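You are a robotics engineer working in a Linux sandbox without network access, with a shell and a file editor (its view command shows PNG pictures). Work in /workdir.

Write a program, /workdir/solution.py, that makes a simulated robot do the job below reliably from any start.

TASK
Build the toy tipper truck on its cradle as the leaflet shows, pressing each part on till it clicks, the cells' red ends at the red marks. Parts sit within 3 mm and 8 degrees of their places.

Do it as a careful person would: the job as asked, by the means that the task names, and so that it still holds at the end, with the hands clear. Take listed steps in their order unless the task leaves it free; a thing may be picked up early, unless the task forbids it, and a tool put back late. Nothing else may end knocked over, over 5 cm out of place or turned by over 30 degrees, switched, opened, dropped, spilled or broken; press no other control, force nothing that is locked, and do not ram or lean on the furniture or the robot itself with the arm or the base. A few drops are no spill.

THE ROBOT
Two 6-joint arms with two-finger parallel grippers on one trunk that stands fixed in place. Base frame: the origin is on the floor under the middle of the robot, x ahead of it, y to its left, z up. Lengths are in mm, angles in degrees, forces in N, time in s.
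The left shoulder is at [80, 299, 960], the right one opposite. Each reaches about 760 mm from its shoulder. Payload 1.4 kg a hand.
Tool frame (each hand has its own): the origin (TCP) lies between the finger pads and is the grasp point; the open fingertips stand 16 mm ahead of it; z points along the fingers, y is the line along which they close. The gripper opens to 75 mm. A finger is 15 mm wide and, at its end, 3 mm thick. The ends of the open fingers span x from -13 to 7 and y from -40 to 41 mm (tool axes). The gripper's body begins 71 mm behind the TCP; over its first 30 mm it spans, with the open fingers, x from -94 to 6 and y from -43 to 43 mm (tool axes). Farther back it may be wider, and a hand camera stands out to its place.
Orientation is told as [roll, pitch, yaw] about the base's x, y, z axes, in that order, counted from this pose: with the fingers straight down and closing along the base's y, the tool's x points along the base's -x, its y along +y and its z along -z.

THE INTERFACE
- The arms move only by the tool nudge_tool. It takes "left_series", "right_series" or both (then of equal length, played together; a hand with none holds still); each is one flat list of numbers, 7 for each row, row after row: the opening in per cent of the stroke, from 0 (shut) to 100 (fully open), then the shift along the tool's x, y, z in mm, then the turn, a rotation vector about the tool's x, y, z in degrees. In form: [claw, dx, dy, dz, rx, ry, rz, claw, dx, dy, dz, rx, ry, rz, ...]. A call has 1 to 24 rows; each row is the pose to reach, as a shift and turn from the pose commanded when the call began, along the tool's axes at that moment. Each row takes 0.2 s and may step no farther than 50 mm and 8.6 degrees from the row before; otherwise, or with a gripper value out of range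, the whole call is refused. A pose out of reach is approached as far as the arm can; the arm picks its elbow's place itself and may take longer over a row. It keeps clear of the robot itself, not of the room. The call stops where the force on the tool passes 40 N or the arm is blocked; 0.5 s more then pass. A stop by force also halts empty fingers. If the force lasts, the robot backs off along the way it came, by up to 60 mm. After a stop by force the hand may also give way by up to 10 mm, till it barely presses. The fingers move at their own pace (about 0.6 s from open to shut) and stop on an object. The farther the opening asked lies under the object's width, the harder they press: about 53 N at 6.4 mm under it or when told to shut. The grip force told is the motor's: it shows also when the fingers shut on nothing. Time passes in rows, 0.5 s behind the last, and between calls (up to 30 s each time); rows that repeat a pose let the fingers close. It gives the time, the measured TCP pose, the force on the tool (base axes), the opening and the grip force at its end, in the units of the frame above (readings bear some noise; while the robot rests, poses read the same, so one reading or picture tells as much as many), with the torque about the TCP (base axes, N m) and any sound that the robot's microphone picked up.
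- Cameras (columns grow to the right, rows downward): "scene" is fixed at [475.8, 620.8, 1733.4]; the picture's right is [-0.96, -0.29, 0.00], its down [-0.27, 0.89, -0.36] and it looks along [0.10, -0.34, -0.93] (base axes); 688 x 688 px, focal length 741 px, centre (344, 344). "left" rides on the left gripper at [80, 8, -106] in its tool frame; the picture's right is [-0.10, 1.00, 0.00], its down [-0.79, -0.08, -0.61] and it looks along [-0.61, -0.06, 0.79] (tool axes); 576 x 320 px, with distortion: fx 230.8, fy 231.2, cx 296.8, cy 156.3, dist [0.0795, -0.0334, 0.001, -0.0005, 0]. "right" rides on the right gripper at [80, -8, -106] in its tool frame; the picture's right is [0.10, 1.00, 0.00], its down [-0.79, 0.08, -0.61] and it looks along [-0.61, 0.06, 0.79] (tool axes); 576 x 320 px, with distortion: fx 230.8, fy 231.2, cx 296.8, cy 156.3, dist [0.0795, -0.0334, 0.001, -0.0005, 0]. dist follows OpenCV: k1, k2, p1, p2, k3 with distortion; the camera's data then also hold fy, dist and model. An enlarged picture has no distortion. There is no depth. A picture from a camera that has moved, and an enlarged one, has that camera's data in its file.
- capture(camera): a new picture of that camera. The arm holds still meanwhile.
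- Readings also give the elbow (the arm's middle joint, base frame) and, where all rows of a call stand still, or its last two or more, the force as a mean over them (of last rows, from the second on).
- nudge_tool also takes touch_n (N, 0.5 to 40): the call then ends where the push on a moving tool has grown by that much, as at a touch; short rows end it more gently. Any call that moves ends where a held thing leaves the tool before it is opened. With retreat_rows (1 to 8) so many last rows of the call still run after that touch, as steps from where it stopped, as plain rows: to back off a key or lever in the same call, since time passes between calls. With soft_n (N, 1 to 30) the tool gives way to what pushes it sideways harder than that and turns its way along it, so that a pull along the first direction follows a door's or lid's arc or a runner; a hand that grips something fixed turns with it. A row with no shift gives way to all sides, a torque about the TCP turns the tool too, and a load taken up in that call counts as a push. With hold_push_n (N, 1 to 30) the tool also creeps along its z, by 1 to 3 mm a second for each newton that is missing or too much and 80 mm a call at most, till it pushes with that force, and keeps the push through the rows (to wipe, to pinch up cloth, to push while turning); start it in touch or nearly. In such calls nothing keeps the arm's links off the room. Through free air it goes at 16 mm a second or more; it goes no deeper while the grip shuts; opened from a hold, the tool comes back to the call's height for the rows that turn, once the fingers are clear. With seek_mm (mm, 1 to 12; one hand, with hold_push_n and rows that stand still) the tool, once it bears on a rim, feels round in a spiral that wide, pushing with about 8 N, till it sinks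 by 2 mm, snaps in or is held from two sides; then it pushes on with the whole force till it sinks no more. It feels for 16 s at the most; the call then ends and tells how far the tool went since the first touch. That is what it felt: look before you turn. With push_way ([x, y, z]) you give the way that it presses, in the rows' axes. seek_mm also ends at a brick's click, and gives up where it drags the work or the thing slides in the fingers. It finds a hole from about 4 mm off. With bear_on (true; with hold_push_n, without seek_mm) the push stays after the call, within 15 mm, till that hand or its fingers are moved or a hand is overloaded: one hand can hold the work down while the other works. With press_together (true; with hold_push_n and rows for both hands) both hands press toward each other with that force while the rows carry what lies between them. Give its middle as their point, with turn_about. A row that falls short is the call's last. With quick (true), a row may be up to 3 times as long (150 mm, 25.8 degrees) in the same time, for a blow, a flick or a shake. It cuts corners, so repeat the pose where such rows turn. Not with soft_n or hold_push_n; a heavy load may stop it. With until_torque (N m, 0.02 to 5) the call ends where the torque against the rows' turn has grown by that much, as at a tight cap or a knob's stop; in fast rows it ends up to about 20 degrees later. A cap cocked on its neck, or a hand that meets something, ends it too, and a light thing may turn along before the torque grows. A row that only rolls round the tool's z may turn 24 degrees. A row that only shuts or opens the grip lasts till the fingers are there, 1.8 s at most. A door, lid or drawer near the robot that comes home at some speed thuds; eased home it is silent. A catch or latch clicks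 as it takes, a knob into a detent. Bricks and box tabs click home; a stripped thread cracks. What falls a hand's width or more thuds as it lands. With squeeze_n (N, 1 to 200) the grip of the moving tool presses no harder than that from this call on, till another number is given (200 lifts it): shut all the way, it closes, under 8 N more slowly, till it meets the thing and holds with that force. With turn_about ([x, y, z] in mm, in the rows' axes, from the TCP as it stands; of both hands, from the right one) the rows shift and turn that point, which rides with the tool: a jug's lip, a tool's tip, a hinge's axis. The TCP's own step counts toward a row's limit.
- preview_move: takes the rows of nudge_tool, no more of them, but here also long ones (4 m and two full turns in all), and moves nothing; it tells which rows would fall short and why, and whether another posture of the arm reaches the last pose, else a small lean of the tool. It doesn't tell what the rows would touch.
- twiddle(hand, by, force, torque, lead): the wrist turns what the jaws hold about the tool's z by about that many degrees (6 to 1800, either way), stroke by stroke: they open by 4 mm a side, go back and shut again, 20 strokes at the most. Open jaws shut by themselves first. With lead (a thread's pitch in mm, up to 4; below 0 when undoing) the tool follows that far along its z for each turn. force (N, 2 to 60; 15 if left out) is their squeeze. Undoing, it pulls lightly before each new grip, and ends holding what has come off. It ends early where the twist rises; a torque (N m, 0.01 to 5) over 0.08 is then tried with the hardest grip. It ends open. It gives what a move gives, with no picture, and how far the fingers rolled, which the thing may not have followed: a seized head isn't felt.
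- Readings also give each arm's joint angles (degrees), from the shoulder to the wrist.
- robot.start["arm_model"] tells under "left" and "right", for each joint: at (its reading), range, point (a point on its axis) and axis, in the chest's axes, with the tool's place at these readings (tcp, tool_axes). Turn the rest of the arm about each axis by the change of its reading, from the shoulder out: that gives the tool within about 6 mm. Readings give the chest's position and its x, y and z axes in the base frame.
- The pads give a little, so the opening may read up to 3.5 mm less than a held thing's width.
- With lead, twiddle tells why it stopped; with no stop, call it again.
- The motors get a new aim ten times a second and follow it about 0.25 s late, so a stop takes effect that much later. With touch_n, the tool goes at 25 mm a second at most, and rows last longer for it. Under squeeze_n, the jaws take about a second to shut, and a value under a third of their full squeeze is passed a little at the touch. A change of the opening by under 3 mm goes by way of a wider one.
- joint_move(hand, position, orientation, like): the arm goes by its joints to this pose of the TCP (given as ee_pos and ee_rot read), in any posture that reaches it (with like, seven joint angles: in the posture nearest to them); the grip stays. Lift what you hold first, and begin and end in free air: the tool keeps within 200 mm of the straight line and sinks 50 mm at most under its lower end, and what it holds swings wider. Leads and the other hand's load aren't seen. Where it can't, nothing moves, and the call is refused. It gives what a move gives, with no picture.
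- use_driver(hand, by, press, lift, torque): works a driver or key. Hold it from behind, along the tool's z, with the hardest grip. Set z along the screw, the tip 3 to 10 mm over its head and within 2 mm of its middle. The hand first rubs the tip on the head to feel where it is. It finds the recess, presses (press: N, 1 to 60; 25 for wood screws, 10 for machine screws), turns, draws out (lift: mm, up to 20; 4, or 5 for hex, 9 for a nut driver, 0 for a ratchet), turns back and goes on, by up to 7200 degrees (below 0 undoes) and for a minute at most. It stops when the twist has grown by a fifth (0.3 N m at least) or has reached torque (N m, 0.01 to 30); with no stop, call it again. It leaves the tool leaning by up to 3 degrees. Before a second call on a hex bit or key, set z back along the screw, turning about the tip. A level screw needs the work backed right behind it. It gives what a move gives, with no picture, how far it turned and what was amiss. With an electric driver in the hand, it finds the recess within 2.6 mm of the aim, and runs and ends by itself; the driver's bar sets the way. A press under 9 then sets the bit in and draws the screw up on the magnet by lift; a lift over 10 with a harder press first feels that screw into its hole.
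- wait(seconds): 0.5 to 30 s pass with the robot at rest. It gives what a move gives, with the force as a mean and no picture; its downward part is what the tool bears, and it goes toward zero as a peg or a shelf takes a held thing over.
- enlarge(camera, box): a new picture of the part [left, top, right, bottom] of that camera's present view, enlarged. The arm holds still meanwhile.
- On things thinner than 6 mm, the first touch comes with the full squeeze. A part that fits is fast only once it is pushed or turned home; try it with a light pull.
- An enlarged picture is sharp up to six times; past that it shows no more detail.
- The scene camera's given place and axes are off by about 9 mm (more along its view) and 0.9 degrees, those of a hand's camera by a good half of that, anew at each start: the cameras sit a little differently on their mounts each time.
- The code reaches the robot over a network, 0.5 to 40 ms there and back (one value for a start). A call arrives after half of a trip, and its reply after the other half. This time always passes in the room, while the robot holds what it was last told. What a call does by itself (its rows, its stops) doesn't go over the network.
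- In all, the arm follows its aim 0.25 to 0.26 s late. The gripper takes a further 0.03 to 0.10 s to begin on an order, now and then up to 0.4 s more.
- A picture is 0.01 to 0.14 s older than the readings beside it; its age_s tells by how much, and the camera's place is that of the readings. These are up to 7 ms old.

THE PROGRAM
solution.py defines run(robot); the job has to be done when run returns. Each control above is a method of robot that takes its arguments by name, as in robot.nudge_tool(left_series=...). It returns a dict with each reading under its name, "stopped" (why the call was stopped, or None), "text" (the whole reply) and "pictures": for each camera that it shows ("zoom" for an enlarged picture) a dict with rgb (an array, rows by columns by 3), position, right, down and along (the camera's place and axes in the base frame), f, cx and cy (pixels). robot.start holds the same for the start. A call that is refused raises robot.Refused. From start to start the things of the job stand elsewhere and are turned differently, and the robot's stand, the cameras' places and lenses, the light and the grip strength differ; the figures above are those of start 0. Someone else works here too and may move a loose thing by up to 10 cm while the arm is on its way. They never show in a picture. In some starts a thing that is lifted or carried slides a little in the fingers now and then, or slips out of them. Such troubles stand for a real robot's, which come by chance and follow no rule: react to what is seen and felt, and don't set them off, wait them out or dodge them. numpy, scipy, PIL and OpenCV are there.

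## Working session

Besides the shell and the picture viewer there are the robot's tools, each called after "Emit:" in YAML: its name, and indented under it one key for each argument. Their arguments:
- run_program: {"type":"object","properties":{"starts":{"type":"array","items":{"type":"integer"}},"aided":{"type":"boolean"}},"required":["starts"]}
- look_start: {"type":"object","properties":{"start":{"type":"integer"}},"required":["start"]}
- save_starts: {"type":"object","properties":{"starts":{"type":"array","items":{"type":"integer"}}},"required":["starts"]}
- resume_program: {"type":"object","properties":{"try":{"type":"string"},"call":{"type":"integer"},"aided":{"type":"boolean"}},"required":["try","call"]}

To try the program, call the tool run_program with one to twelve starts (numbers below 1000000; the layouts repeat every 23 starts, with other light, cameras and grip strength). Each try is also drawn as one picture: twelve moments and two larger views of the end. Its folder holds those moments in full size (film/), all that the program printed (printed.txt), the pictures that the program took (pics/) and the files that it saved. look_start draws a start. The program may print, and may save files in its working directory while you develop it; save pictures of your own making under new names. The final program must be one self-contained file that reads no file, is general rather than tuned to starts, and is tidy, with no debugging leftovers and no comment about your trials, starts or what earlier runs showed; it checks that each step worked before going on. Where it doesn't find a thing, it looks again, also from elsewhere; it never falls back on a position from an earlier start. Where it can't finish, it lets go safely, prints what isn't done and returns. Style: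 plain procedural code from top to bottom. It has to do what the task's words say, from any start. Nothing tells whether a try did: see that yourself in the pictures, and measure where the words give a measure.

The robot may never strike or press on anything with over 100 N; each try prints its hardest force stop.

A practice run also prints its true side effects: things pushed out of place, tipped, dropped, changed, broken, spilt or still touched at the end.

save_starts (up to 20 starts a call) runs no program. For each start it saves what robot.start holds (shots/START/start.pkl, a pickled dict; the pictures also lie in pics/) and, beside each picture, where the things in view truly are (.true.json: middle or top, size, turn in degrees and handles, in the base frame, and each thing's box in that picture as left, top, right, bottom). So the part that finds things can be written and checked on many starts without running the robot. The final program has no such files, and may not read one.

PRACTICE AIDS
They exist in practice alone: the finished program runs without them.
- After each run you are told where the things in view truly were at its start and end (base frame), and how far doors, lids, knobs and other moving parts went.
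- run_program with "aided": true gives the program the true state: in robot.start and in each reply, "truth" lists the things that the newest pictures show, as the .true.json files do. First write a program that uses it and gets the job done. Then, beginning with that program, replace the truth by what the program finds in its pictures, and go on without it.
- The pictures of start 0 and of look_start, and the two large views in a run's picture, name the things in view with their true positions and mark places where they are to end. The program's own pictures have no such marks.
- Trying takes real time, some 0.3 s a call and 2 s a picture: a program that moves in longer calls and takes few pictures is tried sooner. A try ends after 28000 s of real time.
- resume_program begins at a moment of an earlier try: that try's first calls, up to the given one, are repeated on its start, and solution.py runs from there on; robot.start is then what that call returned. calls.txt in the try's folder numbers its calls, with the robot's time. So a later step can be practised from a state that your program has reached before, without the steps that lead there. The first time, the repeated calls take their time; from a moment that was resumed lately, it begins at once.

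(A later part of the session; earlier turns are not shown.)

```bash
cd /workdir; grep -n -A14 'offer\[' runs/043_start17/log.txt | awk '/F \[ *-?0\. +-?[0-9]+\. /{print} /offer|go_in|how_far|heard|press_home/{print}' | tail -90 | cut -c1-200
```

```text
277-  [359] heard: snap
278- press[359] F [ 0.   6.  -0.6] off [-0.2  1.4  1.2  0.2 -0.2  0. ] 
279- press_home[359] clicked True 
299: offer[396] 16 calls aside [0. 0. 0.] miss [-1.2 -0.6  0.6  0.1  0.2  0.2] q [  5.8  64.8  53.5  20.4  63.9 -33.6] 58s
300- go_in[397] off [2.2 4.4 2.2] 
301- press[398] F [ 0.  -3.  -0.3] off [ 1.5 -0.5  4.  -0.1 -0.2 -0.2] 
302- press[399] F [ 0.  -6.  -0.6] off [ 0.6 -1.2  6.3 -0.1 -0.4  0.5] 
303- press_home[399] clicked False 
306-  o183 how_far_out share 0.48 n 1129 d [-1.7 -3.7  2.7  3.8 -0.   0.3] 0.6s
307- how_far_out[400] 11.0 
318: offer[410] 9 calls aside [-0.3  0.   1.2] miss [0.1 0.9 0.3 0.2 0.1 0. ] q [  5.6  64.6  53.7  20.4  63.9 -33.8] 33s
319- go_in[411] off [0.2 2.3 2.4] 
320- press[412] F [ 0.  -3.  -0.3] off [-2.3 -2.5  2.1 -0.1  0.1  0.2] 
321- press[413] F [ 0.  -6.  -0.6] off [-3.5 -0.1  2.9  0.3  0.4  0.3] 
322- press_home[413] clicked False 
323-  o194 how_far_out share 0.50 n 1073 d [-2.6 -2.8 -0.3  0.4 -0.   1.2] 0.6s
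324- how_far_out[414] 7.5 
331: offer[421] 6 calls aside [ 0.3  0.  -1.2] miss [-0.3 -0.9 -0.1  0.1  0.2 -0.3] q [  5.8  64.7  54.2  19.4  64.8 -32.5] 21s
332- go_in[422] off [0.9 5.  3.6] 
333- press[423] F [ 0.  -3.  -0.3] off [ 0.6 -0.8  5.8 -0.1 -0.1  0.4] 
334- press[424] F [ 0.  -6.  -0.6] off [-0.8  0.8  7.4  0.2 -0.   0.9] 
335- press_home[424] clicked False 
336-  o201 how_far_out share 0.51 n 1116 d [-1.5 -2.5  0.2  1.3  0.   0.2] 0.7s
337- how_far_out[425] 12.3 
344: offer[433] 7 calls aside [1.2 0.  0.2] miss [-0.1 -0.2  0.2 -0.1 -0.2 -0.2] q [  5.9  64.   55.5  18.4  64.8 -32.8] 23s
345- go_in[434] off [0.9 4.5 2.2] 
346- press[435] F [ 0.  -3.  -0.3] off [ 0.6 -1.1  4.1 -0.1 -0.   0.3] 
347- press[436] F [ 0.  -6.  -0.6] off [-0.5  0.   5.7 -0.2 -0.2  0.7] 
348- press_home[436] clicked False 
349-  o208 how_far_out share 0.49 n 1121 d [-1.6 -2.6  0.5  1.5 -0.2  0.1] 0.6s
350- how_far_out[437] 11.0 
363: offer[449] 11 calls aside [-1.2  0.  -0.2] miss [ 0.7 -0.7  0.3 -0.1  0.  -0.3] q [  5.6  64.9  53.7  19.5  64.3 -33.1] 41s
364- go_in[450] off [-1.4  2.6  1.1] 
365- press[451] F [ 0.  -3.  -0.3] off [-2.9 -1.6  0.7  0.4  0.7  0.1] 
366- press[452] F [ 0.  -6.  -0.6] off [-3.5  0.1 -0.5  0.3  0.7  0.3] 
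367- press_home[452] clicked False 
368-  o221 how_far_out share 0.47 n 1052 d [-1.8 -2.8 -1.6 -0.3 -0.1  1. ] 0.5s
369- how_far_out[453] 9.5 
382: offer[475] 21 calls aside [-0.5  0.   2.5] miss [-0.9  0.6  1.2  0.1  0.2  0.2] q [  5.6  64.2  54.4  19.7  64.3 -33.1] 66s
383- go_in[476] off [0.  0.5 0.9] 
384- press[477] F [ 0.  -3.  -0.3] off [-0.8  0.2  0.9  0.1  0.1 -0.2] 
385- press[478] F [ 0.  -6.  -0.6] off [-1.8 -0.5  1.6  0.5  0.4 -0.1] 
386- press_home[478] clicked False 
387-  o234 how_far_out share 0.52 n 1075 d [-1.5 -3.   0.1  1.1 -0.1  0.5] 0.6s
388- how_far_out[479] 8.3 
397: offer[487] 7 calls aside [ 0.4  0.  -2.5] miss [-0.8 -3.3  0.1 -0.4 -0.4  0.2] q [  6.   64.8  54.6  18.3  64.7 -32.9] 21s
398- go_in[488] off [1.6 7.1 3.6] 
399- press[489] F [ 0.  -3.  -0.3] off [ 0.9 -1.7  6.1  0.3  0.2  0.3] 
400- press[490] F [ 0.  -6.  -0.6] off [ 0.1 -0.1  7.3 -0.1  0.   0.6] 
401- press_home[490] clicked False 
402-  o243 how_far_out share 0.51 n 1141 d [-1.1 -2.2 -2.1 -0.3 -0.1  0.1] 0.5s
403- how_far_out[491] 12.6 
406- go_in[500] off [ 0.8 -0.6  2.2] 
407- press[501] F [ 0.  0. -2.] off [ 0.8 -0.8  1.9 -0.2  0.   0.2] 
433: offer[536] 21 calls aside [0. 0. 0.] miss [ 0.3  0.   0.9  0.  -0.1  0.1] q [  5.2  65.5  52.   21.6  62.8 -32.7] 80s
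434- go_in[537] off [-0.9  0.5  0.6] 
435- press[538] F [ 0.  -3.  -0.3] off [-1.3 -1.6 -0.   0.2  0.2 -0. ] 
436-  [539] heard: snap
437- press[539] F [ 0.  -6.  -0.6] off [-1.8 -6.2  0.2 -0.6 -0.4  0.4] 
438- press_home[539] clicked True 
439-  [540] heard: pop
475: offer[585] 11 calls aside [0. 0. 0.] miss [-0.2  1.5  0.2  0.1  0.2 -0.2] q [ -0.3  54.   67.9  33.6  66.4 -41.8] 38s
476- go_in[586] off [-0.2 -1.7 -0.7] 
477- press[587] F [ 0.   3.  -0.3] off [-0.3  1.7  0.3  0.1  0.   0.1] 
478- press[588] F [ 0.   6.  -0.6] off [ 0.1 -0.3  0.9 -0.  -0.4  0.1] 
479- press_home[588] clicked False 
482-  o299 how_far_out share 0.38 n 697 d [ 0.8  1.8  0.5  1.   0.3 -0.5] 0.3s
483- how_far_out[589] 7.4 
484-  [590] heard: snap
507: offer[626] 16 calls aside [0. 0. 0.] miss [-0.2  0.9  1.3  0.2  0.1  0.1] q [ 21.7  57.5  61.5  30.4  86.2 -26.8] 54s
508- go_in[627] off [-0.4  1.3  2.9] 
509- press[628] F [ 0.  -3.  -0.3] off [-0.6 -7.5  2.7 -1.1 -0.   0.4] 
510-  [629] heard: snap
511- press[629] F [ 0.  -6.  -0.6] off [-0.5 -3.2  2.9 -0.6 -0.  -0.3] 
512- press_home[629] clicked True 
539: offer[657] 9 calls aside [0. 0. 0.] miss [ 0.5  0.9  0.1 -0.   0.1 -0.2] q [ 32.3  48.1  69.8  47.3 137.3  69. ] 30s
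540- go_in[658] off [-0.2  0.2  0.8] 
541-  [659] heard: snap
542- press[659] F [ 0.   0.  -3.3] off [ 0.2  0.1 -1.1  0.1  0.1  0. ] 
543- press_home[659] clicked True 
579: offer[724] 9 calls aside [0. 0. 0.] miss [ 0.3  0.5  3.5  0.3 -0.  -0.1] q [ 19.8  55.6  58.9  39.4 133.1  53.1] 30s
580- go_in[725] off [-0.1  1.4  2.6] 
581-  [726] heard: snap
582- press[726] F [ 0.   0.  -3.3] off [ 0.5 -0.1 -3.6 -0.1  0.   0.1] 
583- press_home[726] clicked True 
609: offer[782] 8 calls aside [0. 0. 0.] miss [ 0.2  1.1  0.6  0.2  0.1 -0.2] q [ 20.4  28.4 100.6   5.9  97.    7. ] 30s
610- go_in[783] off [-1.1  2.6  1.6] 
611-  [784] heard: snap
612- press[784] F [ 0.   0.  -3.3] off [-0.7  1.3 -1.5  0.2  0.1  0.2] 
613- press_home[784] clicked True 
```

```bash
cd /workdir; sed -n 433,476p runs/043_start17/log.txt | grep -v '^  o' | cut -c1-220; for r in runs/035_* runs/039_* runs/041_*; do echo $r $(grep '== CK' $r/log.txt | tail -1) $(ls -l --time-style=full-iso $r/ck_ready.pkl $r/log.txt | awk '{print substr($7,1,8)}'); done; grep -c 'heard: pop' runs/03[5-9]*/log.txt runs/04*/log.txt
```

```text
 offer[536] 21 calls aside [0. 0. 0.] miss [ 0.3  0.   0.9  0.  -0.1  0.1] q [  5.2  65.5  52.   21.6  62.8 -32.7] 80s
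 go_in[537] off [-0.9  0.5  0.6] 
 press[538] F [ 0.  -3.  -0.3] off [-1.3 -1.6 -0.   0.2  0.2 -0. ] 
  [539] heard: snap
 press[539] F [ 0.  -6.  -0.6] off [-1.8 -6.2  0.2 -0.6 -0.4  0.4] 
 press_home[539] clicked True 
  [540] heard: pop
 review[545] lost False off [ 0.1  0.8 -0.4  0.4  0.  -0. ] 
  [556] heard: snap
 squeeze_on[558] 13 calls clicked True N [-64.2  15.6  89. ] az -179 tilt 51 q [ 17.1  58.8  55.4  32.3 131.6  49.8] 37s
== CK wheel2 call 558 clock 804.4 real 1636
 choose_grip[562] wheel at [268.3 -41.   27.5] h 0 up [0. 0. 1.]: N [-0. -4. -5.] az 90 tilt 32 lie None 
 grasp[572] True width 42.5 in hand [-3.3  0.  -1.1  0.   0.1  0. ] q [ 41.1  29.9 117.7   0.6  87.   -5.2] 23s
 offer[585] 11 calls aside [0. 0. 0.] miss [-0.2  1.5  0.2  0.1  0.2 -0.2] q [ -0.3  54.   67.9  33.6  66.4 -41.8] 38s
 go_in[586] off [-0.2 -1.7 -0.7] 
runs/035_start10 == CK beacon1 call 630 clock 1150.6 real 2181 05:44:00 06:14:33
runs/035_start11 == CK wheel3 call 677 clock 1446.3 real 2773 05:43:52 06:24:24
runs/035_start2 == CK beacon1 call 632 clock 1142.3 real 2183 05:44:05 06:15:11
runs/035_start4 05:44:07
runs/035_start6 == CK wheel3 call 696 clock 1261.3 real 2606 05:44:04 06:22:39
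runs/035_start7 == CK wheel3 call 625 clock 1264.4 real 2420 05:43:41 06:18:29
runs/035_start71 == CK bed0 call 660 clock 1553.9 real 2824 05:44:03 06:25:55
runs/035_start8 == CK beacon1 call 711 clock 1334.1 real 2539 05:43:37 06:20:30
runs/039_start11 == CK cab0 call 556 clock 981.3 real 1644 08:04:31 08:29:02
runs/039_start4 == CK gearbox0 call 342 clock 648.2 real 1046 08:04:09 08:19:05
runs/039_start6 == CK beacon1 call 700 clock 1207.5 real 1999 08:04:15 08:34:54
runs/039_start7 == CK beacon1 call 596 clock 992.9 real 1652 08:04:23 08:29:11
runs/041_start12 == CK beacon1 call 638 clock 935.2 real 1569 12:12:28 12:36:34
runs/041_start13 == CK cover0 call 654 clock 1032.7 real 1857 12:12:20 12:41:53
runs/041_start14 12:12:26
runs/041_start15 == CK beacon0 call 787 clock 1222.5 real 2008 12:12:21 12:43:53
runs/035_start10/log.txt:0
runs/035_start11/log.txt:0
runs/035_start2/log.txt:0
runs/035_start4/log.txt:0
runs/035_start6/log.txt:0
runs/035_start7/log.txt:0
runs/035_start71/log.txt:0
runs/035_start8/log.txt:1
runs/036_start10/log.txt:0
runs/036_start4/log.txt:0
runs/036_start7/log.txt:0
runs/037_start10/log.txt:0
runs/037_start4/log.txt:0
runs/037_start6/log.txt:0
runs/037_start7/log.txt:0
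runs/038_start31/log.txt:0
runs/038_start4/log.txt:0
runs/038_start48/log.txt:0
runs/038_start6/log.txt:0
runs/039_start11/log.txt:0
runs/039_start4/log.txt:0
runs/039_start6/log.txt:0
runs/039_start7/log.txt:1
runs/040_start11/log.txt:0
runs/040_start34/log.txt:0
runs/041_start12/log.txt:0
runs/041_start13/log.txt:1
runs/041_start14/log.txt:0
runs/041_start15/log.txt:0
runs/043_start17/log.txt:1
runs/043_start19/log.txt:1
runs/043_start22/log.txt:0
runs/043_start37/log.txt:0ls: cannot access 'runs/035_start4/ck_ready.pkl': No such file or directory
ls: cannot access 'runs/041_start14/ck_ready.pkl': No such file or directory
```

```bash
cd /workdir; for r in 035_start8 039_start7 041_start13 043_start19; do echo == $r; grep -v '^  o' runs/$r/log.txt | grep -B7 -A6 'heard: pop' | cut -c1-200; done
```

```text
== 035_start8
== CK cell2 call 292 clock 575.0 real 1168
 choose_grip[296] cover at [-208.9 -151.9    9.8] h 170 up [0. 0. 1.]: N [-6.  0.  9.] az -0 tilt 30 lie None 
 grasp[305] True width 53.4 in hand [-2.2  0.  -2.8  0.  -0.   0. ] q [-11.3  65.5  53.6  30.6 101.   23.8] 19s
 offer[315] 8 calls aside [0. 0. 0.] miss [ 0.8  0.7  2.1  0.   0.2 -0.2] q [ 18.7  58.4  52.   53.  115.1  64.1] 40s
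  [316] heard: snap
 go_in[316] off [-0.3  0.8  1. ] 
 press_home[316] clicked True read [-0.8  2.   3.2] 
  [317] heard: pop
 review[322] lost False off [ 0.1 -0.1  1.  -0.2 -0.2  0. ] 14s
 go_in[327] off [-0.6 -0.  -0.1] 
  [328] heard: snap
 press[328] F [ 0.  0. -3.] off [-0.  -0.9 -2.2 -0.1  0.1 -0.1] read [0.1 0.  5.7] 
 poke[331] clicked True 16s
  TRUE chassis [-0.4 -0.1 40.   0. ] 0 [('cover', '[10.1  0.   7.1  0. ]', 0)]
== 039_start7
 offer[110] 12 calls aside [0. 0. 0.] miss [ 0.4 -0.3 -1.2  0.1  0.  -0.1] q [ 22.7  56.1  56.   56.2 113.9  65.5] 40s
 go_in[111] off [0.3 0.3 1.4] 
 press[112] F [ 0.   0.  -3.3] off [ 0.4  0.6  0.6  0.  -0.   0.1] read [ 0.1 -0.6  4.2] 
 press[113] F [ 0.   0.  -6.6] off [ 0.7  0.1 -0.5 -0.2  0.2  0.1] read [0.1 0.1 7.1] 
  [114] heard: snap
 press[114] F [  0.   0. -11.] off [ 0.4 -0.5 -1.7 -0.1  0.1  0.1] read [-0.4  1.2 12.7] 
 press_home[114] clicked True read [-0.4  1.2 12.7] 
  [115] heard: pop
 review[120] lost False off [ 0.9 -0.   1.3 -0.2 -2.9 -0.3] 9s
 go_in[126] off [-0.3  0.1  0.9] 
 press[127] F [ 0.  0. -3.] off [-1.  -0.2 -0.5  0.1  0.3  0.1] read [-0.1  0.5  4.3] 
  [128] heard: snap
 press[128] F [ 0.  0. -6.] off [-0.4 -1.2 -2.1 -0.2  0.2  0.1] read [0.2 0.8 7.2] 
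 poke[131] clicked True 16s
== 041_start13
 go_in[125] off [-0.4 -0.2  1.6] 
 press[126] F [ 0.   0.  -3.3] off [ 0.2 -0.3  0.2 -0.2 -0.1  0.2] read [-0.1 -1.4  4.1] 
 press[127] F [ 0.   0.  -6.6] off [ 0.7 -0.2 -0.2 -0.1 -0.1  0. ] read [-0.3  1.4 10.4] 
 press[128] F [  0.   0. -11.] off [ 1.3 -0.6 -1.4 -0.2 -0.  -0. ] read [ 0.1  1.3 12.9] 
  [129] heard: snap
 press[129] F [  0.    0.  -15.4] off [ 1.5 -0.9 -3.  -0.3 -0.1  0. ] read [-0.7  0.1 15.8] 
 press_home[129] clicked True read [-0.7  0.1 15.8] 
  [130] heard: pop
 review[135] lost False off [ 1.2  0.   1.6  0.  -3.   0. ] 
 go_in[141] off [-1.   0.1 -0. ] 
  [142] heard: snap
 press[142] F [ 0.  0. -3.] off [-0.5 -0.1 -1.9 -0.3 -0.1  0.1] read [-0.2 -0.5  4.7] 
 poke[145] clicked True 19s
== CK axle1 call 145 clock 220.7 real 396
== 043_start19
 press[115] F [ 0.   0.  -3.3] off [0.6 0.4 0.7 0.1 0.4 0. ] 
 press[116] F [ 0.   0.  -6.6] off [ 0.8  0.3 -0.  -0.   0.3  0.1] 
 press[117] F [  0.   0. -11.] off [ 1.4  0.1 -0.7 -0.   0.2  0.2] 
 press[118] F [  0.    0.  -15.4] off [ 1.9  0.2 -1.5 -0.1  0.1  0.2] 
  [119] heard: snap
 press[119] F [  0.    0.  -20.9] off [ 2.  -0.6 -2.4 -0.6 -0.2  0.1] 
 press_home[119] clicked True 9s
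  [120] heard: pop
 review[125] lost False off [ 0.6  0.2  1.5  0.   1.3 -0.5] 
 go_in[130] off [ 0.4 -0.7 -0.3] 
 press[131] F [ 0.  0. -3.] off [ 1.3 -0.7 -0.8 -0.2 -0.1 -0.1] 
  [132] heard: snap
 press[132] F [ 0.  0. -6.] off [ 1.5 -1.6 -2.6 -0.3 -0.1  0. ] 
 poke[135] clicked True 19s
```

```bash
cd /workdir; cat src/1_shapes.py src/2_parts.py; grep -h ' grasp\[' -B12 runs/04[0-3]*/log.txt runs/039*/log.txt | awk '/choose_grip/{n=$2} / grasp\[/ && /True/{print n, $4}' | sort | awk '{a[$1]=a[$1]" "$2} END{for(k in a) print k, a[k]}'
```

```text
# ---------------------------------------------------------------- shapes: lists of convex solids


def box(x0, x1, y0, y1, z0, z1, bevel=0.0):
    cuts = bevel * (1 - np.eye(3)) if bevel else np.zeros((1, 3))
    return np.array([(x, y, z) for a, b, c in cuts for x in (x0 + a, x1 - a)
                     for y in (y0 + b, y1 - b) for z in (z0 + c, z1 - c)], float)


def prism(axis, a0, a1, outline):
    """An outline in the two other coordinates, drawn out along an axis."""
    return np.array([np.insert(np.array(p, float), axis, a) for a in (a0, a1) for p in outline])


def round_bar(axis, centre, *rings):
    """A solid of revolution; each ring is (place along the axis, radius)."""
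    angles = np.arange(20) * np.pi / 10
    circle = np.c_[np.cos(angles), np.sin(angles)] * 1.008
    return np.vstack([np.insert(centre + r * circle, axis, a, 1) for a, r in rings])


def mirrored(*solids, by=(1, -1, 1)):
    return list(solids) + [s * by for s in solids]


def shape(solids):
    """Edges with the normals of their two faces, and the bounding planes of each solid."""
    ends, normals, planes, first = [], [], [], 0
    for points in solids:
        hull = ConvexHull(points)
        for face, neighbours in enumerate(hull.neighbors):
            for corner, other in enumerate(neighbours):
                pair = hull.equations[[face, other], :3]
                if face < other and pair[0] @ pair[1] < 0.9999:
                    ends.append(np.delete(hull.simplices[face], corner) + first)
                    normals.append(pair)
        planes.append(np.unique(hull.equations.round(4), axis=0))
        first += len(points)
    return SimpleNamespace(solids=solids, corners=np.vstack(solids), ends=np.array(ends),
                           normals=np.array(normals), planes=planes)


def skin(solids, spacing):
    """Points about that far apart on the surfaces of solids."""
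    points = []
    for solid in solids:
        for corners in solid[ConvexHull(solid).simplices]:
            steps = int(1.5 * length(corners - np.roll(corners, 1, 0)).max() / spacing) + 1
            a, b = np.triu_indices(steps + 1)
            points.append(np.c_[a, b - a, steps - b] @ corners / steps)
    points = np.vstack(list(solids) + points)
    return points[np.unique((points // spacing).astype(int), axis=0, return_index=True)[1]]


def distance(points, form, most):
    """How far points lie outside a shape (below 0: inside), told up to a greatest distance."""
    result = np.full(points.shape[:-1], float(most))
    near = ((points > form.corners.min(0) - most) & (points < form.corners.max(0) + most)).all(-1)
    points, least = points[near], result[near]
    for solid, planes in zip(form.solids, form.planes):
        outside = length(np.maximum(solid.min(0) - points, points - solid.max(0)).clip(0))
        some = np.flatnonzero(outside <= least.clip(0))
        apart = (points[some] @ planes[:, :3].T + planes[:, 3]).max(1)
        least[some] = np.minimum(least[some], np.where(apart > 0, np.maximum(apart, outside[some]), apart))
    result[near] = least
    return result


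def edge_points(form, eye, spacing):
    """Points on the creases and outlines that face the eye, and the directions of their edges."""
    a, b = form.corners[form.ends.T]
    front = np.einsum("eki,ei->ek", form.normals, eye - a) > 0
    crease = np.einsum("ei,ei->e", form.normals[:, 0], form.normals[:, 1]) < 0.9
    shown = np.flatnonzero((front[:, 0] != front[:, 1]) | (crease & front[:, 0]))
    span = length(np.cross(b - a, eye - a)) / length(eye - (a + b) / 2) ** 2
    count = np.minimum(span[shown] / spacing + shown * 0.618 % 1, 200).astype(int)
    edges = np.repeat(shown, count)
    order = np.arange(len(edges)) - np.repeat(np.cumsum(count) - count, count)
    along = (b - a)[edges]
    return a[edges] + along * ((order + 0.5) / np.repeat(count, count))[:, None], along / length(along)[:, None]


def hidden(points, eye, form):
    """Which points a shape hides from the eye, all in the shape's frame."""
    result = np.zeros(len(points), bool)
    rays = eye - points
    for solid, planes in zip(form.solids, form.planes):
        middle = solid.mean(0)
        near = length(np.cross(rays, middle - points)) < length(solid - middle).max() * length(rays)
        near = np.flatnonzero(near & ~result)
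        depth = points[near] @ planes[:, :3].T + planes[:, 3] + 0.08
        rate = rays[near] @ planes[:, :3].T
        cross = -depth / np.where(abs(rate) < 1e-9, 1e-9, rate)
        enter = np.where(rate <= -1e-9, cross, 0).max(1, initial=0)
        leave = np.where(rate > -1e-9, cross, 1).min(1, initial=1)
        result[near] = enter < leave
    return result


# ---------------------------------------------------------------- the things of the job


def cradle_solids():
    end_lip = prism(1, -20, 20, [(90.6, 40), (90.6, 43.6), (92.5, 45.8), (97.4, 45.8), (97.4, 40)])
    side_lip = prism(0, -30.1, 30.1, [(28.1, 39.2), (28.1, 44.2), (29.6, 46.9), (33.2, 46.9), (33.2, 39.2)])
    block = box(-97.4, 97.4, -26, 26, -2, 40, 1)
    block[:, 2] = block[:, 2].clip(0)
    return ([block] + mirrored(end_lip, box(97.4, 119, -11.9, 11.9, 0, 2.8), by=(-1, 1, 1))
            + mirrored(side_lip, box(-30.1, 30.1, 25, 33.2, 0, 39.2)))


def bay_solids():
    """One half of the battery bay: an end wall with its red mark and contacts, a plus sign and ribs."""
    ribs = [prism(0, 15, 21.1, [(10.6 + s * 4.3, 3), (10.6 + s * 4.3, 9.8), (10.6 + s * 9.4, 15), (10.6 + s * 9.4, 3)])
            for s in (1, -1)]
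    return [box(26, 29, -19.7, 19.7, 3, 20.8), box(25.9, 29.1, -17.6, -3.6, 20.8, 21.4),
            box(6, 13, -11.3, -9.9, 8.9, 9.1), box(8.8, 10.2, -14.1, -7.1, 8.9, 9.1)
            ] + mirrored(box(25.7, 26, 6.5, 14.7, 11.8, 20.1), *ribs)


def chassis_solids():
    def wall(x0, x1, notch0, notch1):
        return prism(1, 24, 27, [(x0, 3), (x0, 18 - 4 * notch0), (x0 + 2.5 * notch0, 18),
                                 (x1 - 2.5 * notch1, 18), (x1, 18 - 4 * notch1), (x1, 3)])

    def post(x, y, top):
        return [round_bar(2, (x, y), (3, 3.65), (top, 3.65)),
                round_bar(2, (x, y), (top, 2.2), (top + 4.8, 2.2), (top + 6, 1))]

    def guide(x0, x1, y):
        return prism(0, x0, x1, [(y, 3), (y, 8), (y + 2, 11), (y + 2.5, 11), (y + 2.5, 3)])

    solids = [box(-90, 90, -26.8, 26.8, 0, 3), box(90, 96.1, -29, 29, 7, 16, 1)]
    solids += mirrored(box(87, 90, -24, 24, 3, 18), by=(-1, 1, 1))
    solids += mirrored(wall(-90, -64, 0, 1), wall(-60, -44, 1, 0), wall(42, 58, 0, 1), wall(62, 90, 1, 0),
                       box(-44, 42, 24, 27, 3, 11.8), box(-64, -60, 24, 27, 3, 8.2), box(58, 62, 24, 27, 3, 8.2),
                       guide(52, 57, 15.5), guide(63, 68, 15.5), guide(-74.3, -67, 13.7), guide(-57.2, -52, 13.7),
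                       box(-11, 31.8, 6.9, 14.3, 3, 8.9), *post(-23, 19, 28))
    solids += post(-82, 0, 28) + post(46, 0, 18) + post(80, 0, 18)
    return solids + [solid + [10.5, 0, 0] for solid in mirrored(*bay_solids(), by=(-1, -1, 1))]


def rod_solids():
    """Its tips tell best how far off it is, so they count several times."""
    return [round_bar(1, (0, 7), (-38.7, 1.45), (38.7, 1.45))] + 3 * mirrored(round_bar(1, (0, 7), (38.6, 1.45), (38.7, 1.45)))


def axle_solids():
    """A block with rounded edges on a rod."""
    arc = np.radians(np.arange(11.25, 360, 22.5))
    circle = np.c_[np.cos(arc), np.sin(arc)]
    return [prism(1, -14.9, 14.9, np.sign(circle) * [6.9, 5.9] + 1.1 * circle + [0, 7])] + rod_solids()


def gearbox_solids():
    """The housing, a foot, the motor with its cap, boss, shaft and two contacts, and the rod."""
    arc = np.radians(np.r_[-49.5:50:16.5, 130.5:230:16.5])
    motor = [prism(0, x0, x1, 10 * np.c_[np.cos(arc), np.sin(arc)] + [0, 11.3]) for x0, x1 in ((10, 28.2), (28.2, 34.1))]
    ends = [round_bar(0, (0, 11.1), (x0, r), (x1, r)) for x0, x1, r in ((34.1, 35.7, 4.5), (35.7, 35.8, 1.9))]
    return ([box(-13, 10, -13, 13, 0, 23.2, 1.2), box(10, 23.4, -11.5, 11.5, 0, 3.3), *motor, *ends]
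            + mirrored(box(34.1, 34.2, 5.1, 8.6, 6.9, 15.3)) + rod_solids())


def cell_solids():
    return [round_bar(0, (0, 0), (x0, r), (x1, r)) for x0, x1, r in ((-25, 12, 6.96), (12, 23.4, 6.96), (23.4, 25, 2.45))]


def cover_solids():
    tongue = prism(0, -25, 25, [(21.2, 17.4), (21.2, 0), (21.7, 0), (23.5, 3), (23.5, 17.4)])
    return [box(-29, 29, -27, 27, 17.4, 19.7)] + mirrored(box(-29, 29, 23.5, 27, 4.8, 17.4), tongue)


def wheel_solids():
    """The hole is in the face toward +y; the other face shows a rim and a hub."""
    return [round_bar(1, (0, 0), (-y0, r), (y1, r))
            for y0, y1, r in ((7.87, 7.87, 21.8), (7.97, 7.97, 12.92), (8.1, 0, 11), (8.2, 0, 4.3), (0, 8.1, 2.7))]


def cab_solids():
    body = prism(1, -26, 26, [(-24, 6.1), (-24, 49.9), (15.2, 49.9), (23, 25.8), (23, 6.1)])
    window = prism(1, 26, 26.2, [(-17, 29.1), (-17, 44.9), (12, 44.9), (17, 29.1)])
    windscreen = prism(1, -22, 22, [(22, 28.8), (16.5, 45.8), (16.7, 45.8), (22.2, 28.8)])
    peg = round_bar(2, (-5, 0), (49.9, 2.4), (54.8, 2.4), (55.8, 1.4))
    return [body, peg, windscreen, box(23, 23.3, -11, 11, 9.8, 21.8)] + mirrored(window, box(-24, 23, 23.5, 26, 0, 6.1))


def bed_solids():
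    side = prism(1, 25.9, 29, [(-60.8, 6.6), (-60.8, 26), (43, 41.8), (60.8, 41.8), (60.8, 6.6)])
    sockets = [round_bar(2, place, (0, 4.3), (6.8, 4.3)) for place in ((-52, 0), (7, -19), (7, 19))]
    return [box(-58.1, 58.1, -25.9, 25.9, 6.8, 9.4), box(58.1, 61, -28.8, 28.8, 6.6, 41.8),
            box(-61, -58.1, -28.8, 28.8, 6.6, 26)] + mirrored(side, box(52, 55, 14, 22, 0, 6.8)) + sockets


def beacon_solids():
    """The thin disc stands for the hole underneath."""
    return [round_bar(2, (0, 0), (0.1, 8), (11.8, 8), (15.8, 6.5)), round_bar(2, (0, 0), (0, 2.7), (1, 2.7))]


def finger_solids(width):
    tip = [(6.5, -0.1, 16), (6.5, 2.9, 16), (-6.5, -0.1, 14.5), (-6.5, 2.4, 14.5)]
    knee = [(6.9, 0.8, -11.3), (6.9, 7.45, -11.3), (-29.1, 0.8, -11.3), (-29.1, 3.8, -11.3)]
    root = [(7, 3.15, -49.2), (7, 23.25, -49.2), (-62.3, 3.15, -49.2), (-62.3, 6.2, -49.2)]
    return mirrored(*(np.array(ring) + [0, width / 2, 0] for ring in (tip + knee, knee + root)))


def carriage_solids(width):
    return mirrored(box(-65, 7.5, width / 2 + 2, width / 2 + 27, -70, -49))


def kind(solids, spots, rest=0.0, period=360):
    """spots: coloured points, the first one over the origin. rest: the origin's height as the thing
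    lies ready. period: the turn about z after which it looks the same."""
    form = shape(solids)
    low, high = form.corners.min(0), form.corners.max(0)
    return SimpleNamespace(form=form, skin=skin(solids, 5), spots=spots, rest=rest, period=period,
                           low=low, high=high, middle=(low + high) / 2)


def patch(colour, xs, ys, *zs):
    return [(colour, (x, y, z)) for x in xs for y in ys for z in zs]


KINDS = dict(
    cradle=kind(cradle_solids(), patch("cream", (0, -85, 85), (0, -18, 18), 40), period=180),
    chassis=kind(chassis_solids(), patch("dark", (0, -78, -45, 70), (0, -16, 16), 10)
                 + patch("light", (93,), (-22, -8, 8, 22), 16)),
    axle=kind(axle_solids(), patch("light", (0, -4, 4), (0, -10, 10), 14), period=180),
    gearbox=kind(gearbox_solids(), patch("dark", (0, -7), (0, -7, 7), 23) + patch("light", (16, 22), (-2, 2), 20)),
    cell=kind(cell_solids(), patch("green", (0, -10, -18), (0,), 4) + patch("red", (17, 20), (0,), 4), rest=12.5),
    cover=kind(cover_solids(), patch("white", (0, -23, 23), (0, -21, 21), 20), period=180),
    wheel=kind(wheel_solids(), patch("black", (0,), (0, -3, 3), 21) + patch("black", (-14, 14), (-3, 3), 16)
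               + patch("yellow", (-6, 6), (-8, 8), -3, 3), rest=27.5),
    cab=kind(cab_solids(), patch("yellow", (0, -18, 10), (0, -20, 20), 50) + patch("dark", (20,), (-12, 0, 12), 38)
             + patch("yellow", (-24,), (-12, 0, 12), 38)),
    bed=kind(bed_solids(), patch("red", (0, -50, 50), (0, -20, 20), 22)),
    beacon=kind(beacon_solids(), patch("orange", (0, -4, 4), (0, -4, 4), 12), period=1),
    holder=kind([box(-48, 48, -32, 32, 0, 5.5)], []),
)
PARTS = ["chassis", "axle", "gearbox"] + 2 * ["cell"] + ["cover"] + 4 * ["wheel"] + ["cab", "bed", "beacon"]

# How things may come to lie when they fall, as turns about x and y, and the axes that the round ones have.
UPRIGHT = (0, 0)
LIES = dict(axle=[(0, 90)], gearbox=[(0, -90), (0, 180)], cover=[(0, 90), (90, 0), (0, 180)],
            wheel=[(90, 0), (-90, 0)], cab=[(0, -90), (0, 99), (90, 0), (-90, 0), (0, 180)],
            bed=[(0, 90), (90, 0), (-90, 0), (0, 171)], beacon=[(0, 90), (0, 180)])
AXES = dict(cell=0, wheel=1, beacon=2)

# Where they can be held however they lie: the axis that the fingers close along, the width and the place.
HANDLES = dict(chassis=[(1, 54, (0, 0, 8))], axle=[(1, 30, (0, 0, 7))], cell=[(1, 14, (0, 0, 0))],
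               gearbox=[(1, 26, (-1, 0, 8)), (1, 26, (-1, 0, 15))],
               wheel=[(0, 44, (0, y, 0)) for y in (0, -5, 5, -9, 9)] + [(1, 16, (0, 0, 12))],
               cover=[(1, 54, (0, 0, 11)), (0, 58, (0, 0, 17))], cab=[(1, 52, (-2, 0, 28)), (0, 47, (0, 0, 18))],
               bed=[(1, 58, (20, 0, 20)), (0, 3, (59.5, 0, 36))], beacon=[(1, 16, (0, 0, 7))])

# Ranges of hue, saturation and value, in pictures that are balanced to give the cradle its own colour.
CRADLE_COLOUR = np.array([220, 215, 160])
COLOURS = dict(cream=(25, 95, 0.1, 0.6, 0.4, 1), yellow=(32, 62, 0.45, 1, 0.25, 1), orange=(8, 38, 0.5, 1, 0.35, 1),
               red=(-25, 14, 0.4, 1, 0.2, 1), green=(95, 175, 0.25, 1, 0.12, 1), white=(-60, 300, 0, 0.25, 0.55, 1),
               light=(-60, 300, 0, 0.26, 0.48, 1), dark=(-60, 300, 0, 0.15, 0, 0.45), black=(-60, 300, 0, 0.2, 0, 0.28))


def lying(name, lie):
    """The pose of a thing that lies in this way on the table, with its middle over the origin."""
    pose = turn(*lie) @ shift(*-KINDS[name].middle)
    return shift(z=-apply(pose, KINDS[name].form.corners)[:, 2].min()) @ pose


def lie_of(thing):
    return max([UPRIGHT] + LIES.get(thing.name, []), key=lambda lie: turn(*lie)[2, :3] @ thing.pose[2, :3])


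def better_lies(name, lie):
    """The ways to lie that are nearer to upright than this one, the nearest first."""
    return [other for other in [UPRIGHT] + LIES.get(name, []) if turn(*other)[2, 2] > turn(*lie)[2, 2] + 0.5]


def fallen(name):
    """A kind with spots that tell it however it lies: some that show its colours, and some that show a change."""
    result = SimpleNamespace(**vars(KINDS[name]))
    some = result.middle + 0.8 * (np.random.default_rng(0).permutation(result.skin)[:40] - result.middle)
    colours = " ".join(sorted({colour for colour, _ in result.spots}))
    result.spots = [(colours, spot) for spot in [result.middle, *some]]
    if name == "cell":
        result.spots = 5 * KINDS[name].spots
    if name == "gearbox":
        result.spots += 5 * (patch("light", (16, 22), (-2, 2), 20) + patch("dark", (16, 22), (-2, 2), 1.4))
    if name == "wheel":
        result.spots = [(colour, spot) for colour, radius in (("black", 18), ("yellow", 8))
                        for spot in round_bar(1, (0, 0), (-7, radius), (7, radius))[::2]]
    result.spots = result.spots + [("change", spot) for spot in some]
    return result


def on_end(name, pose):
    """Whether it is a round thing whose axis stands upright."""
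    return name in AXES and abs(pose[2, AXES[name]]) > 0.97


def spun(name, angle):
    """A turn about a round thing's own axis."""
    return from_six(angle * np.eye(6)[3 + AXES.get(name, 0)])


def freedom(name, shifts, turns):
    """A spread along and about a thing's own axes; a round one's spin can't be seen."""
    return [shifts] * 3 + [turns * (axis != AXES.get(name)) for axis in range(3)]


cab  50.8 50.9 50.9 51.0 51.1 51.1 51.1 51.2 51.2 51.3 57.0
bed  1.7 1.8 1.8 1.9 2.0 2.0 2.1 56.8 57.0 57.0 57.0 57.0 57.1 57.2 57.3 57.3 57.3 58.3
wheel  42.0 42.1 42.2 42.2 42.2 42.3 42.3 42.3 42.4 42.4 42.4 42.4 42.4 42.4 42.5 42.5 42.5 42.5 42.5 42.5 42.5 42.5 42.6 42.6 42.6 42.6 42.6 42.6 42.6 42.7 42.7 42.7 42.7 42.7 42.7 42.7 42.8 42.9 42.9 42.9 51.3
cell  12.3 12.4 12.4 12.5 12.5 12.5 12.5 12.6 12.6 12.6 12.6 12.6 12.6 12.6 12.6 12.7 12.7 12.7 12.7 12.8 12.8 12.8 12.9 12.9 12.9 13.0 13.1 13.1 13.1 15.8
axle  28.5 28.5 28.6 28.6 28.7 28.7 28.8 28.8 28.9 29.0 29.0
gearbox  24.5 24.6 24.6 24.7 24.8 24.9 24.9 24.9 24.9 24.9 24.9 24.9 24.9 25.0 25.0 25.0 25.0 25.1 25.1 25.1 25.1 25.1 25.2 25.2 25.3 25.3
cover  52.8 52.9 52.9 53.0 53.0 53.1 53.2 53.2 53.2 53.3 53.5 54.4 56.7 56.7 56.8
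chassis  52.6 52.8 52.8 52.8 52.9 52.9 53.0 53.2 53.2 53.3 53.3 53.3 53.4
beacon  14.2 14.6 14.6 14.7 14.8 14.8 14.9 15.1 15.1 15.2 15.4 15.9 16.3 16.6
```

```bash
cd /workdir; cat src/3_see.py; awk 'length>120{print FILENAME": "FNR": "length}' src/*.py
```

```text
# ---------------------------------------------------------------- fitting shapes to pictures

BINS = 12


def find_edges(rgb):
    """Sub-pixel edge points of a picture, the angles of their normals and their strengths."""
    image = cv2.GaussianBlur(rgb.astype(np.float32), (0, 0), 1.0)
    gx, gy = (cv2.Sobel(image, -1, dx, 1 - dx) / 8 for dx in (1, 0))
    xx, xy, yy = (cv2.GaussianBlur(m.mean(2), (0, 0), 0.6) for m in (gx * gx, gx * gy, gy * gy))
    angle = np.arctan2(2 * xy, xx - yy) / 2
    strength = np.sqrt(np.hypot(xx - yy, 2 * xy))
    floor = np.maximum(2.2 * np.percentile(strength, 40), 0.5 + 0.007 * image.mean(2))
    rows, cols = np.indices(strength.shape, np.float32)
    nx, ny = np.cos(angle), np.sin(angle)
    ahead, behind = (cv2.remap(strength, cols + s * nx, rows + s * ny, cv2.INTER_LINEAR) for s in (1, -1))
    ridge = (strength > floor) & (strength > ahead) & (strength >= behind)
    ridge[:2] = ridge[-2:] = ridge[:, :2] = ridge[:, -2:] = False
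    off = (ahead - behind)[ridge] / (2 * (2 * strength - ahead - behind)[ridge])
    places = np.c_[cols[ridge] + off * nx[ridge], rows[ridge] + off * ny[ridge]] + 0.5
    return places, angle[ridge], (strength / floor)[ridge]


def edge_keys(pixels, angles):
    return np.c_[pixels, 4 * np.cos(2 * angles), 4 * np.sin(2 * angles)]


def set_edges(view, places, angles, strengths):
    view.places, view.angles, view.strengths = places, angles, strengths
    view.tree = cKDTree(edge_keys(places, angles))


def make_view(picture, balance=1):
    view = SimpleNamespace(rgb=picture["rgb"], size=np.array(picture["rgb"].shape[1::-1]), f=picture["f"],
                           centre=np.array([picture["cx"], picture["cy"]]),
                           pose=from_axes(*(picture[k] for k in ("position", "right", "down", "along"))),
                           balance=balance, blockers=[], maps={})
    set_edges(view, *find_edges(view.rgb))
    return view


def without_seams(view):
    """A copy of a view without the edges of thin lines that have the same colour on both sides."""
    view, image = SimpleNamespace(**{**vars(view), "maps": {}}), cv2.GaussianBlur(np.float32(view.rgb), (0, 0), 1.2)
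    across = 5 * np.c_[np.cos(view.angles), np.sin(view.angles)]
    one, other = (image[cells_of(view, view.places + side * across)] for side in (1, -1))
    keep = abs(one - other).max(1) > 4 + 0.08 * np.maximum(one, other).max(1)
    set_edges(view, view.places[keep], view.angles[keep], view.strengths[keep])
    return view


def project(view, points):
    local = apply(inv(view.pose), points)
    return view.centre + view.f * local[..., :2] / np.maximum(local[..., 2:], 1)


def cells_of(view, pixels):
    """Rows and columns of pixels; those outside the picture fall on its rim."""
    return tuple(pixels[..., k].clip(0, view.size[k] - 1).astype(int) for k in (1, 0))


def colour_map(view, colour):
    """Which pixels show a colour, or any of several."""
    if colour not in view.maps:
        balanced = (view.rgb / 255 * view.balance).clip(0, 1).astype(np.float32)
        hsv = cv2.cvtColor(cv2.GaussianBlur(balanced, (0, 0), 0.8), cv2.COLOR_RGB2HSV)
        hsv[..., 0] = (hsv[..., 0] + 60) % 360 - 60
        hsv[..., 1] *= np.minimum(hsv[..., 2] / 0.33, 1)
        mask = np.any([((hsv >= COLOURS[one][::2]) & (hsv <= np.add(COLOURS[one][1::2], 0.001))).all(2)
                       for one in colour.split()], 0)
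        mask[[0, -1]] = mask[:, [0, -1]] = False
        view.maps[colour] = mask
    return view.maps[colour]


def shows(view, colour, points):
    return colour_map(view, colour)[cells_of(view, project(view, points))]


def edge_map(view, width):
    """For each direction, how much nearer each pixel is to such an edge than its surroundings are."""
    if width not in view.maps:
        layers = []
        for k in range(BINS):
            near = abs(wrap(view.angles - k * np.pi / BINS, np.pi)) < 0.27
            layer = 0
            for least in (1, 3):
                free = np.ones(view.rgb.shape[:2], np.uint8)
                free[cells_of(view, view.places[near & (view.strengths > least)])] = 0
                distance = np.minimum(cv2.distanceTransform(free, cv2.DIST_L2, 3), 10 * width)
                layer = layer + np.exp(-0.5 * (distance / width) ** 2) / 2
            layer -= 0.7 * cv2.blur(layer, (int(8 * width) + 9,) * 2)
            layer[[0, -1]] = layer[:, [0, -1]] = 0
            layers.append(layer)
        view.maps[width] = np.array(layers)
    return view.maps[width]


def in_sight(view, points, blockers):
    """The numbers of the points that lie in the picture and behind none of the blockers."""
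    pixels = project(view, points)
    keep = np.flatnonzero(((pixels > 3) & (pixels < view.size - 3)).all(1))
    for form, place in blockers:
        keep = keep[~hidden(apply(inv(place), points[keep]), apply(inv(place), view.pose[:3, 3]), form)]
    return keep


def visible_edges(form, pose, view):
    """Points about 4 pixels apart on the edges that a view shows, and their directions (shape's frame)."""
    points, along = edge_points(form, apply(inv(pose), view.pose[:3, 3]), 4 / view.f)
    keep = in_sight(view, apply(pose, points), view.blockers + [(form, pose)])
    return points[keep], along[keep]


def image_edges(view, points, along):
    """Pixels of edge points and the angles of their edges' normals in the picture."""
    pixels = project(view, points)
    tangent = project(view, points + 0.1 * along) - pixels
    return pixels, np.arctan2(tangent[..., 0], -tangent[..., 1])


def match_edges(view, pixels, angles):
    """For each edge point: its normal, the miss along it to the nearest like edge of the picture, and how
    far off that edge is. An edge of the picture counts only for the nearest of two that run side by side."""
    normals = np.c_[np.cos(angles), np.sin(angles)]
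    keys = edge_keys(pixels, angles)
    apart, index = view.tree.query(keys)
    miss = ((view.places[index] - pixels) * normals).sum(1)
    hits = pixels + normals * miss[:, None]
    rivals = cKDTree(keys).query(edge_keys(hits, angles), k=4)[1].clip(0, len(keys) - 1)
    offset = hits[:, None] - pixels[rivals]
    across = abs((offset * normals[rivals]).sum(2))
    beside = (length(offset) ** 2 - across ** 2 < 7) & (abs(np.cos(angles[rivals] - angles[:, None])) > 0.95)
    taken = (beside & (across + 0.3 < abs(miss)[:, None])).any(1)
    return normals, miss, np.where(taken, 99, apart)


def pixel_rates(view, place, state, points):
    pixels = project(view, apply(place(state), points))
    return np.stack([(project(view, apply(place(state + 0.01 * e), points)) - pixels) / 0.01
                     for e in np.eye(len(state))], -1)


def direction_bins(angles):
    return np.rint(angles * BINS / np.pi).astype(int) % BINS


def search(place, count, sights):
    """The best states of a swarm that narrows down on maps of the pictures' edges."""
    rng, start, seen = np.random.default_rng(0), np.zeros(count), []
    pose = place(start)
    for form, view in sights:
        points, along = visible_edges(form, pose, view)
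        some = rng.permutation(len(points))[:350]
        pixels, angles = image_edges(view, apply(pose, points[some]), along[some] @ pose[:3, :3].T)
        seen.append((view, pixels, pixel_rates(view, place, start, points[some]), direction_bins(angles)))
    rates = np.vstack([s[2] for s in seen]).reshape(-1, count)
    if len(rates) < 20:
        return []
    sensitivity = rates.T @ rates / len(rates)
    swarm = rng.normal(size=(3000, count)) * 1.2
    for width in [w for w in (8, 5, 3) if w ** 2 < np.trace(sensitivity)] + [2, 1.3]:
        score = -1.5 * (swarm ** 2).sum(1)
        for view, pixels, rate, bins in seen:
            moved = pixels + (swarm @ rate.reshape(-1, count).T).reshape(len(swarm), -1, 2)
            score += edge_map(view, width)[(bins, *cells_of(view, moved))].sum(1)
        best = swarm[np.argsort(-score)[:100]]
        spread = np.linalg.cholesky(np.linalg.inv(sensitivity / (0.5 * width) ** 2 + 4 * np.eye(count)))
        swarm = np.vstack([best, np.repeat(best, 12, 0) + rng.normal(size=(1200, count)) @ spread.T])
    chosen = []
    for state in best:
        if all((state - other) @ sensitivity @ (state - other) > 4 for other in chosen):
            chosen.append(state)
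    return chosen[:3]


def refine(place, state, sights):
    """Least squares on the distances to the pictures' edges."""
    for widths in ((2.5, 2, 1.5, 1.2), (1.2, 1, 0.8, 0.8, 0.8)):
        seen = [(view, *visible_edges(form, place(state), view)) for form, view in sights]
        for width in widths:
            information, pull, found, pose = np.eye(len(state)), -state, np.zeros(0), place(state)
            for view, points, along in (s for s in seen if len(s[1]) > 4):
                pixels, angles = image_edges(view, apply(pose, points), along @ pose[:3, :3].T)
                normals, miss, apart = match_edges(view, pixels, angles)
                rates = np.einsum("ni,nik->nk", normals, pixel_rates(view, place, state, points))
                scale = view.f / length(apply(pose, points) - view.pose[:3, 3])
                width_here = width * np.maximum(1, 0.4 * scale)
                fits = (apart < 2 + 2 * width_here) / (1 + (miss / width_here) ** 2) ** 2
                weight = fits / (0.6 + (0.6 * scale) ** 2)
                information += (rates.T * weight) @ rates
                pull = pull + rates.T @ (weight * miss)
                found = np.r_[found, fits * (apart < 2 + width_here)]
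            state = state + np.linalg.solve(information, pull)
    return SimpleNamespace(pose=place(state), state=state, information=information, count=len(found),
                           share=(found.sum() - 0.5 * state @ state) / max(len(found), 30))


def fit(sights, pose, spread, pivot=None):
    """Fit one pose to pairs of a shape and a view. spread: how far it may be off along and about the pivot's axes,
    as six figures or as the columns of a matrix. The result's share tells how much of its edges is there."""
    pivot = pose if pivot is None else pivot
    axes = spread if np.ndim(spread) == 2 else np.diag(spread)[:, np.array(spread) > 0]
    rest = inv(pivot) @ pose

    def place(state):
        return pivot @ from_six(axes @ state) @ rest

    starts = [np.zeros(axes.shape[1])] + search(place, axes.shape[1], sights)
    return max((refine(place, state, sights) for state in starts), key=lambda result: result.share)


def facing_spots(view, sort, pose):
    """The colours and places (in its frame) of those spots of a thing that it doesn't hide from the view."""
    colours, spots = (np.array(column) for column in zip(*sort.spots))
    eye = apply(inv(pose), view.pose[:3, 3])
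    facing = ~hidden(spots + 6 * eye / length(eye), eye, sort.form)
    facing[0] |= not facing.any()
    return colours[facing], spots[facing]


def colour_share(view, sort, pose):
    """How many of a thing's coloured spots show, less how much of its main colour lies all round it."""
    colours, spots = facing_spots(view, sort, pose)
    spots = apply(pose, spots)
    shown = [shows(view, colours[k], spots[k]) for k in in_sight(view, spots, view.blockers)]
    outline = cv2.convexHull(project(view, apply(pose, sort.form.corners)).astype(np.float32))[:, 0]
    outward = outline - outline.mean(0)
    around = outline + outward / length(outward)[:, None] * 5 * view.f / length((pose - view.pose)[:3, 3])
    main_colour = colour_map(view, sort.spots[0][0])
    return np.sum(shown) / max(len(shown), 1) - 0.5 * main_colour[cells_of(view, around)].mean()


def detect(view, sort, candidates, count, least=0.62):
    """The likeliest poses of a sort of thing by colours and edges. candidates: turns, each with places to try."""
    scores, poses = [], []
    for turned, places in (candidate for candidate in candidates if len(candidate[1])):
        spots = zip(*facing_spots(view, sort, shift(*places.mean(0)) @ turned))
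        shown = np.mean([shows(view, colour, places + apply(turned, spot)) for colour, spot in spots], 0)
        places, shown = places[shown > least], shown[shown > least]
        if not len(places):
            continue
        eye = apply(inv(shift(*places.mean(0)) @ turned), view.pose[:3, 3])
        points, along = edge_points(sort.form, eye, 1.5 / length(eye))
        some = np.random.default_rng(0).permutation(len(points))[:250]
        some = some[~hidden(points[some], eye, sort.form)][:90]
        pixels, angles = image_edges(view, places[:, None] + apply(turned, points[some]), along[some] @ turned[:3, :3].T)
        near = edge_map(view, max(2, round(1.8 * view.f / length(eye))))
        score = near[(direction_bins(angles), *cells_of(view, pixels))].mean(1) + 0.7 * shown
        scores += list(np.sort(score)[-60:])
        poses += [shift(*place) @ turned for place in places[np.argsort(score)[-60:]]]
    poses, chosen = np.reshape(poses, (-1, 4, 4))[np.argsort(scores)[::-1]], []
    while len(poses) and len(chosen) < count:
        chosen.append(poses[0])
        apart = length(apply(poses - poses[0], [sort.middle])[:, 0])
        poses = poses[(apart > 14) | (length(gap(poses, poses[0])[:, 3:]) > 50)]
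    return chosen


def detect_upright(view, name, places, count):
    """The likeliest poses of a kind of thing that stands upright near any of these places, with their scores."""
    sort = KINDS[name]
    places = places[shows(view, sort.spots[0][0], places + sort.spots[0][1])]
    poses = detect(view, sort, [(turn(z=angle), places) for angle in np.arange(0, sort.period, 7.5)], 5 + 2 * count)
    fits = [fit([(sort.form, view)], pose, (3, 3, 0, 0, 0, 5 * (sort.period > 1))) for pose in poses]
    return best_apart([(f.share + colour_share(view, sort, f.pose), f.pose) for f in fits])[:count]


def best_apart(results, least=13):
    """Scored poses from the best down, without those that lie at the place of a better one."""
    chosen = []
    for score, pose in sorted(results, key=lambda result: -result[0]):
        if all(length((pose - other)[:2, 3]) >= least for _, other in chosen):
            chosen.append((score, pose))
    return chosen


src/2_parts.py: 46: 127
src/2_parts.py: 59: 121
src/2_parts.py: 66: 122
src/3_see.py: 247: 121
src/6_plan.py: 29: 126
src/6_plan.py: 40: 136
src/6_plan.py: 61: 122
src/6_plan.py: 124: 126
src/6_plan.py: 200: 121
src/7_survey.py: 69: 123
src/8_job.py: 281: 121
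```

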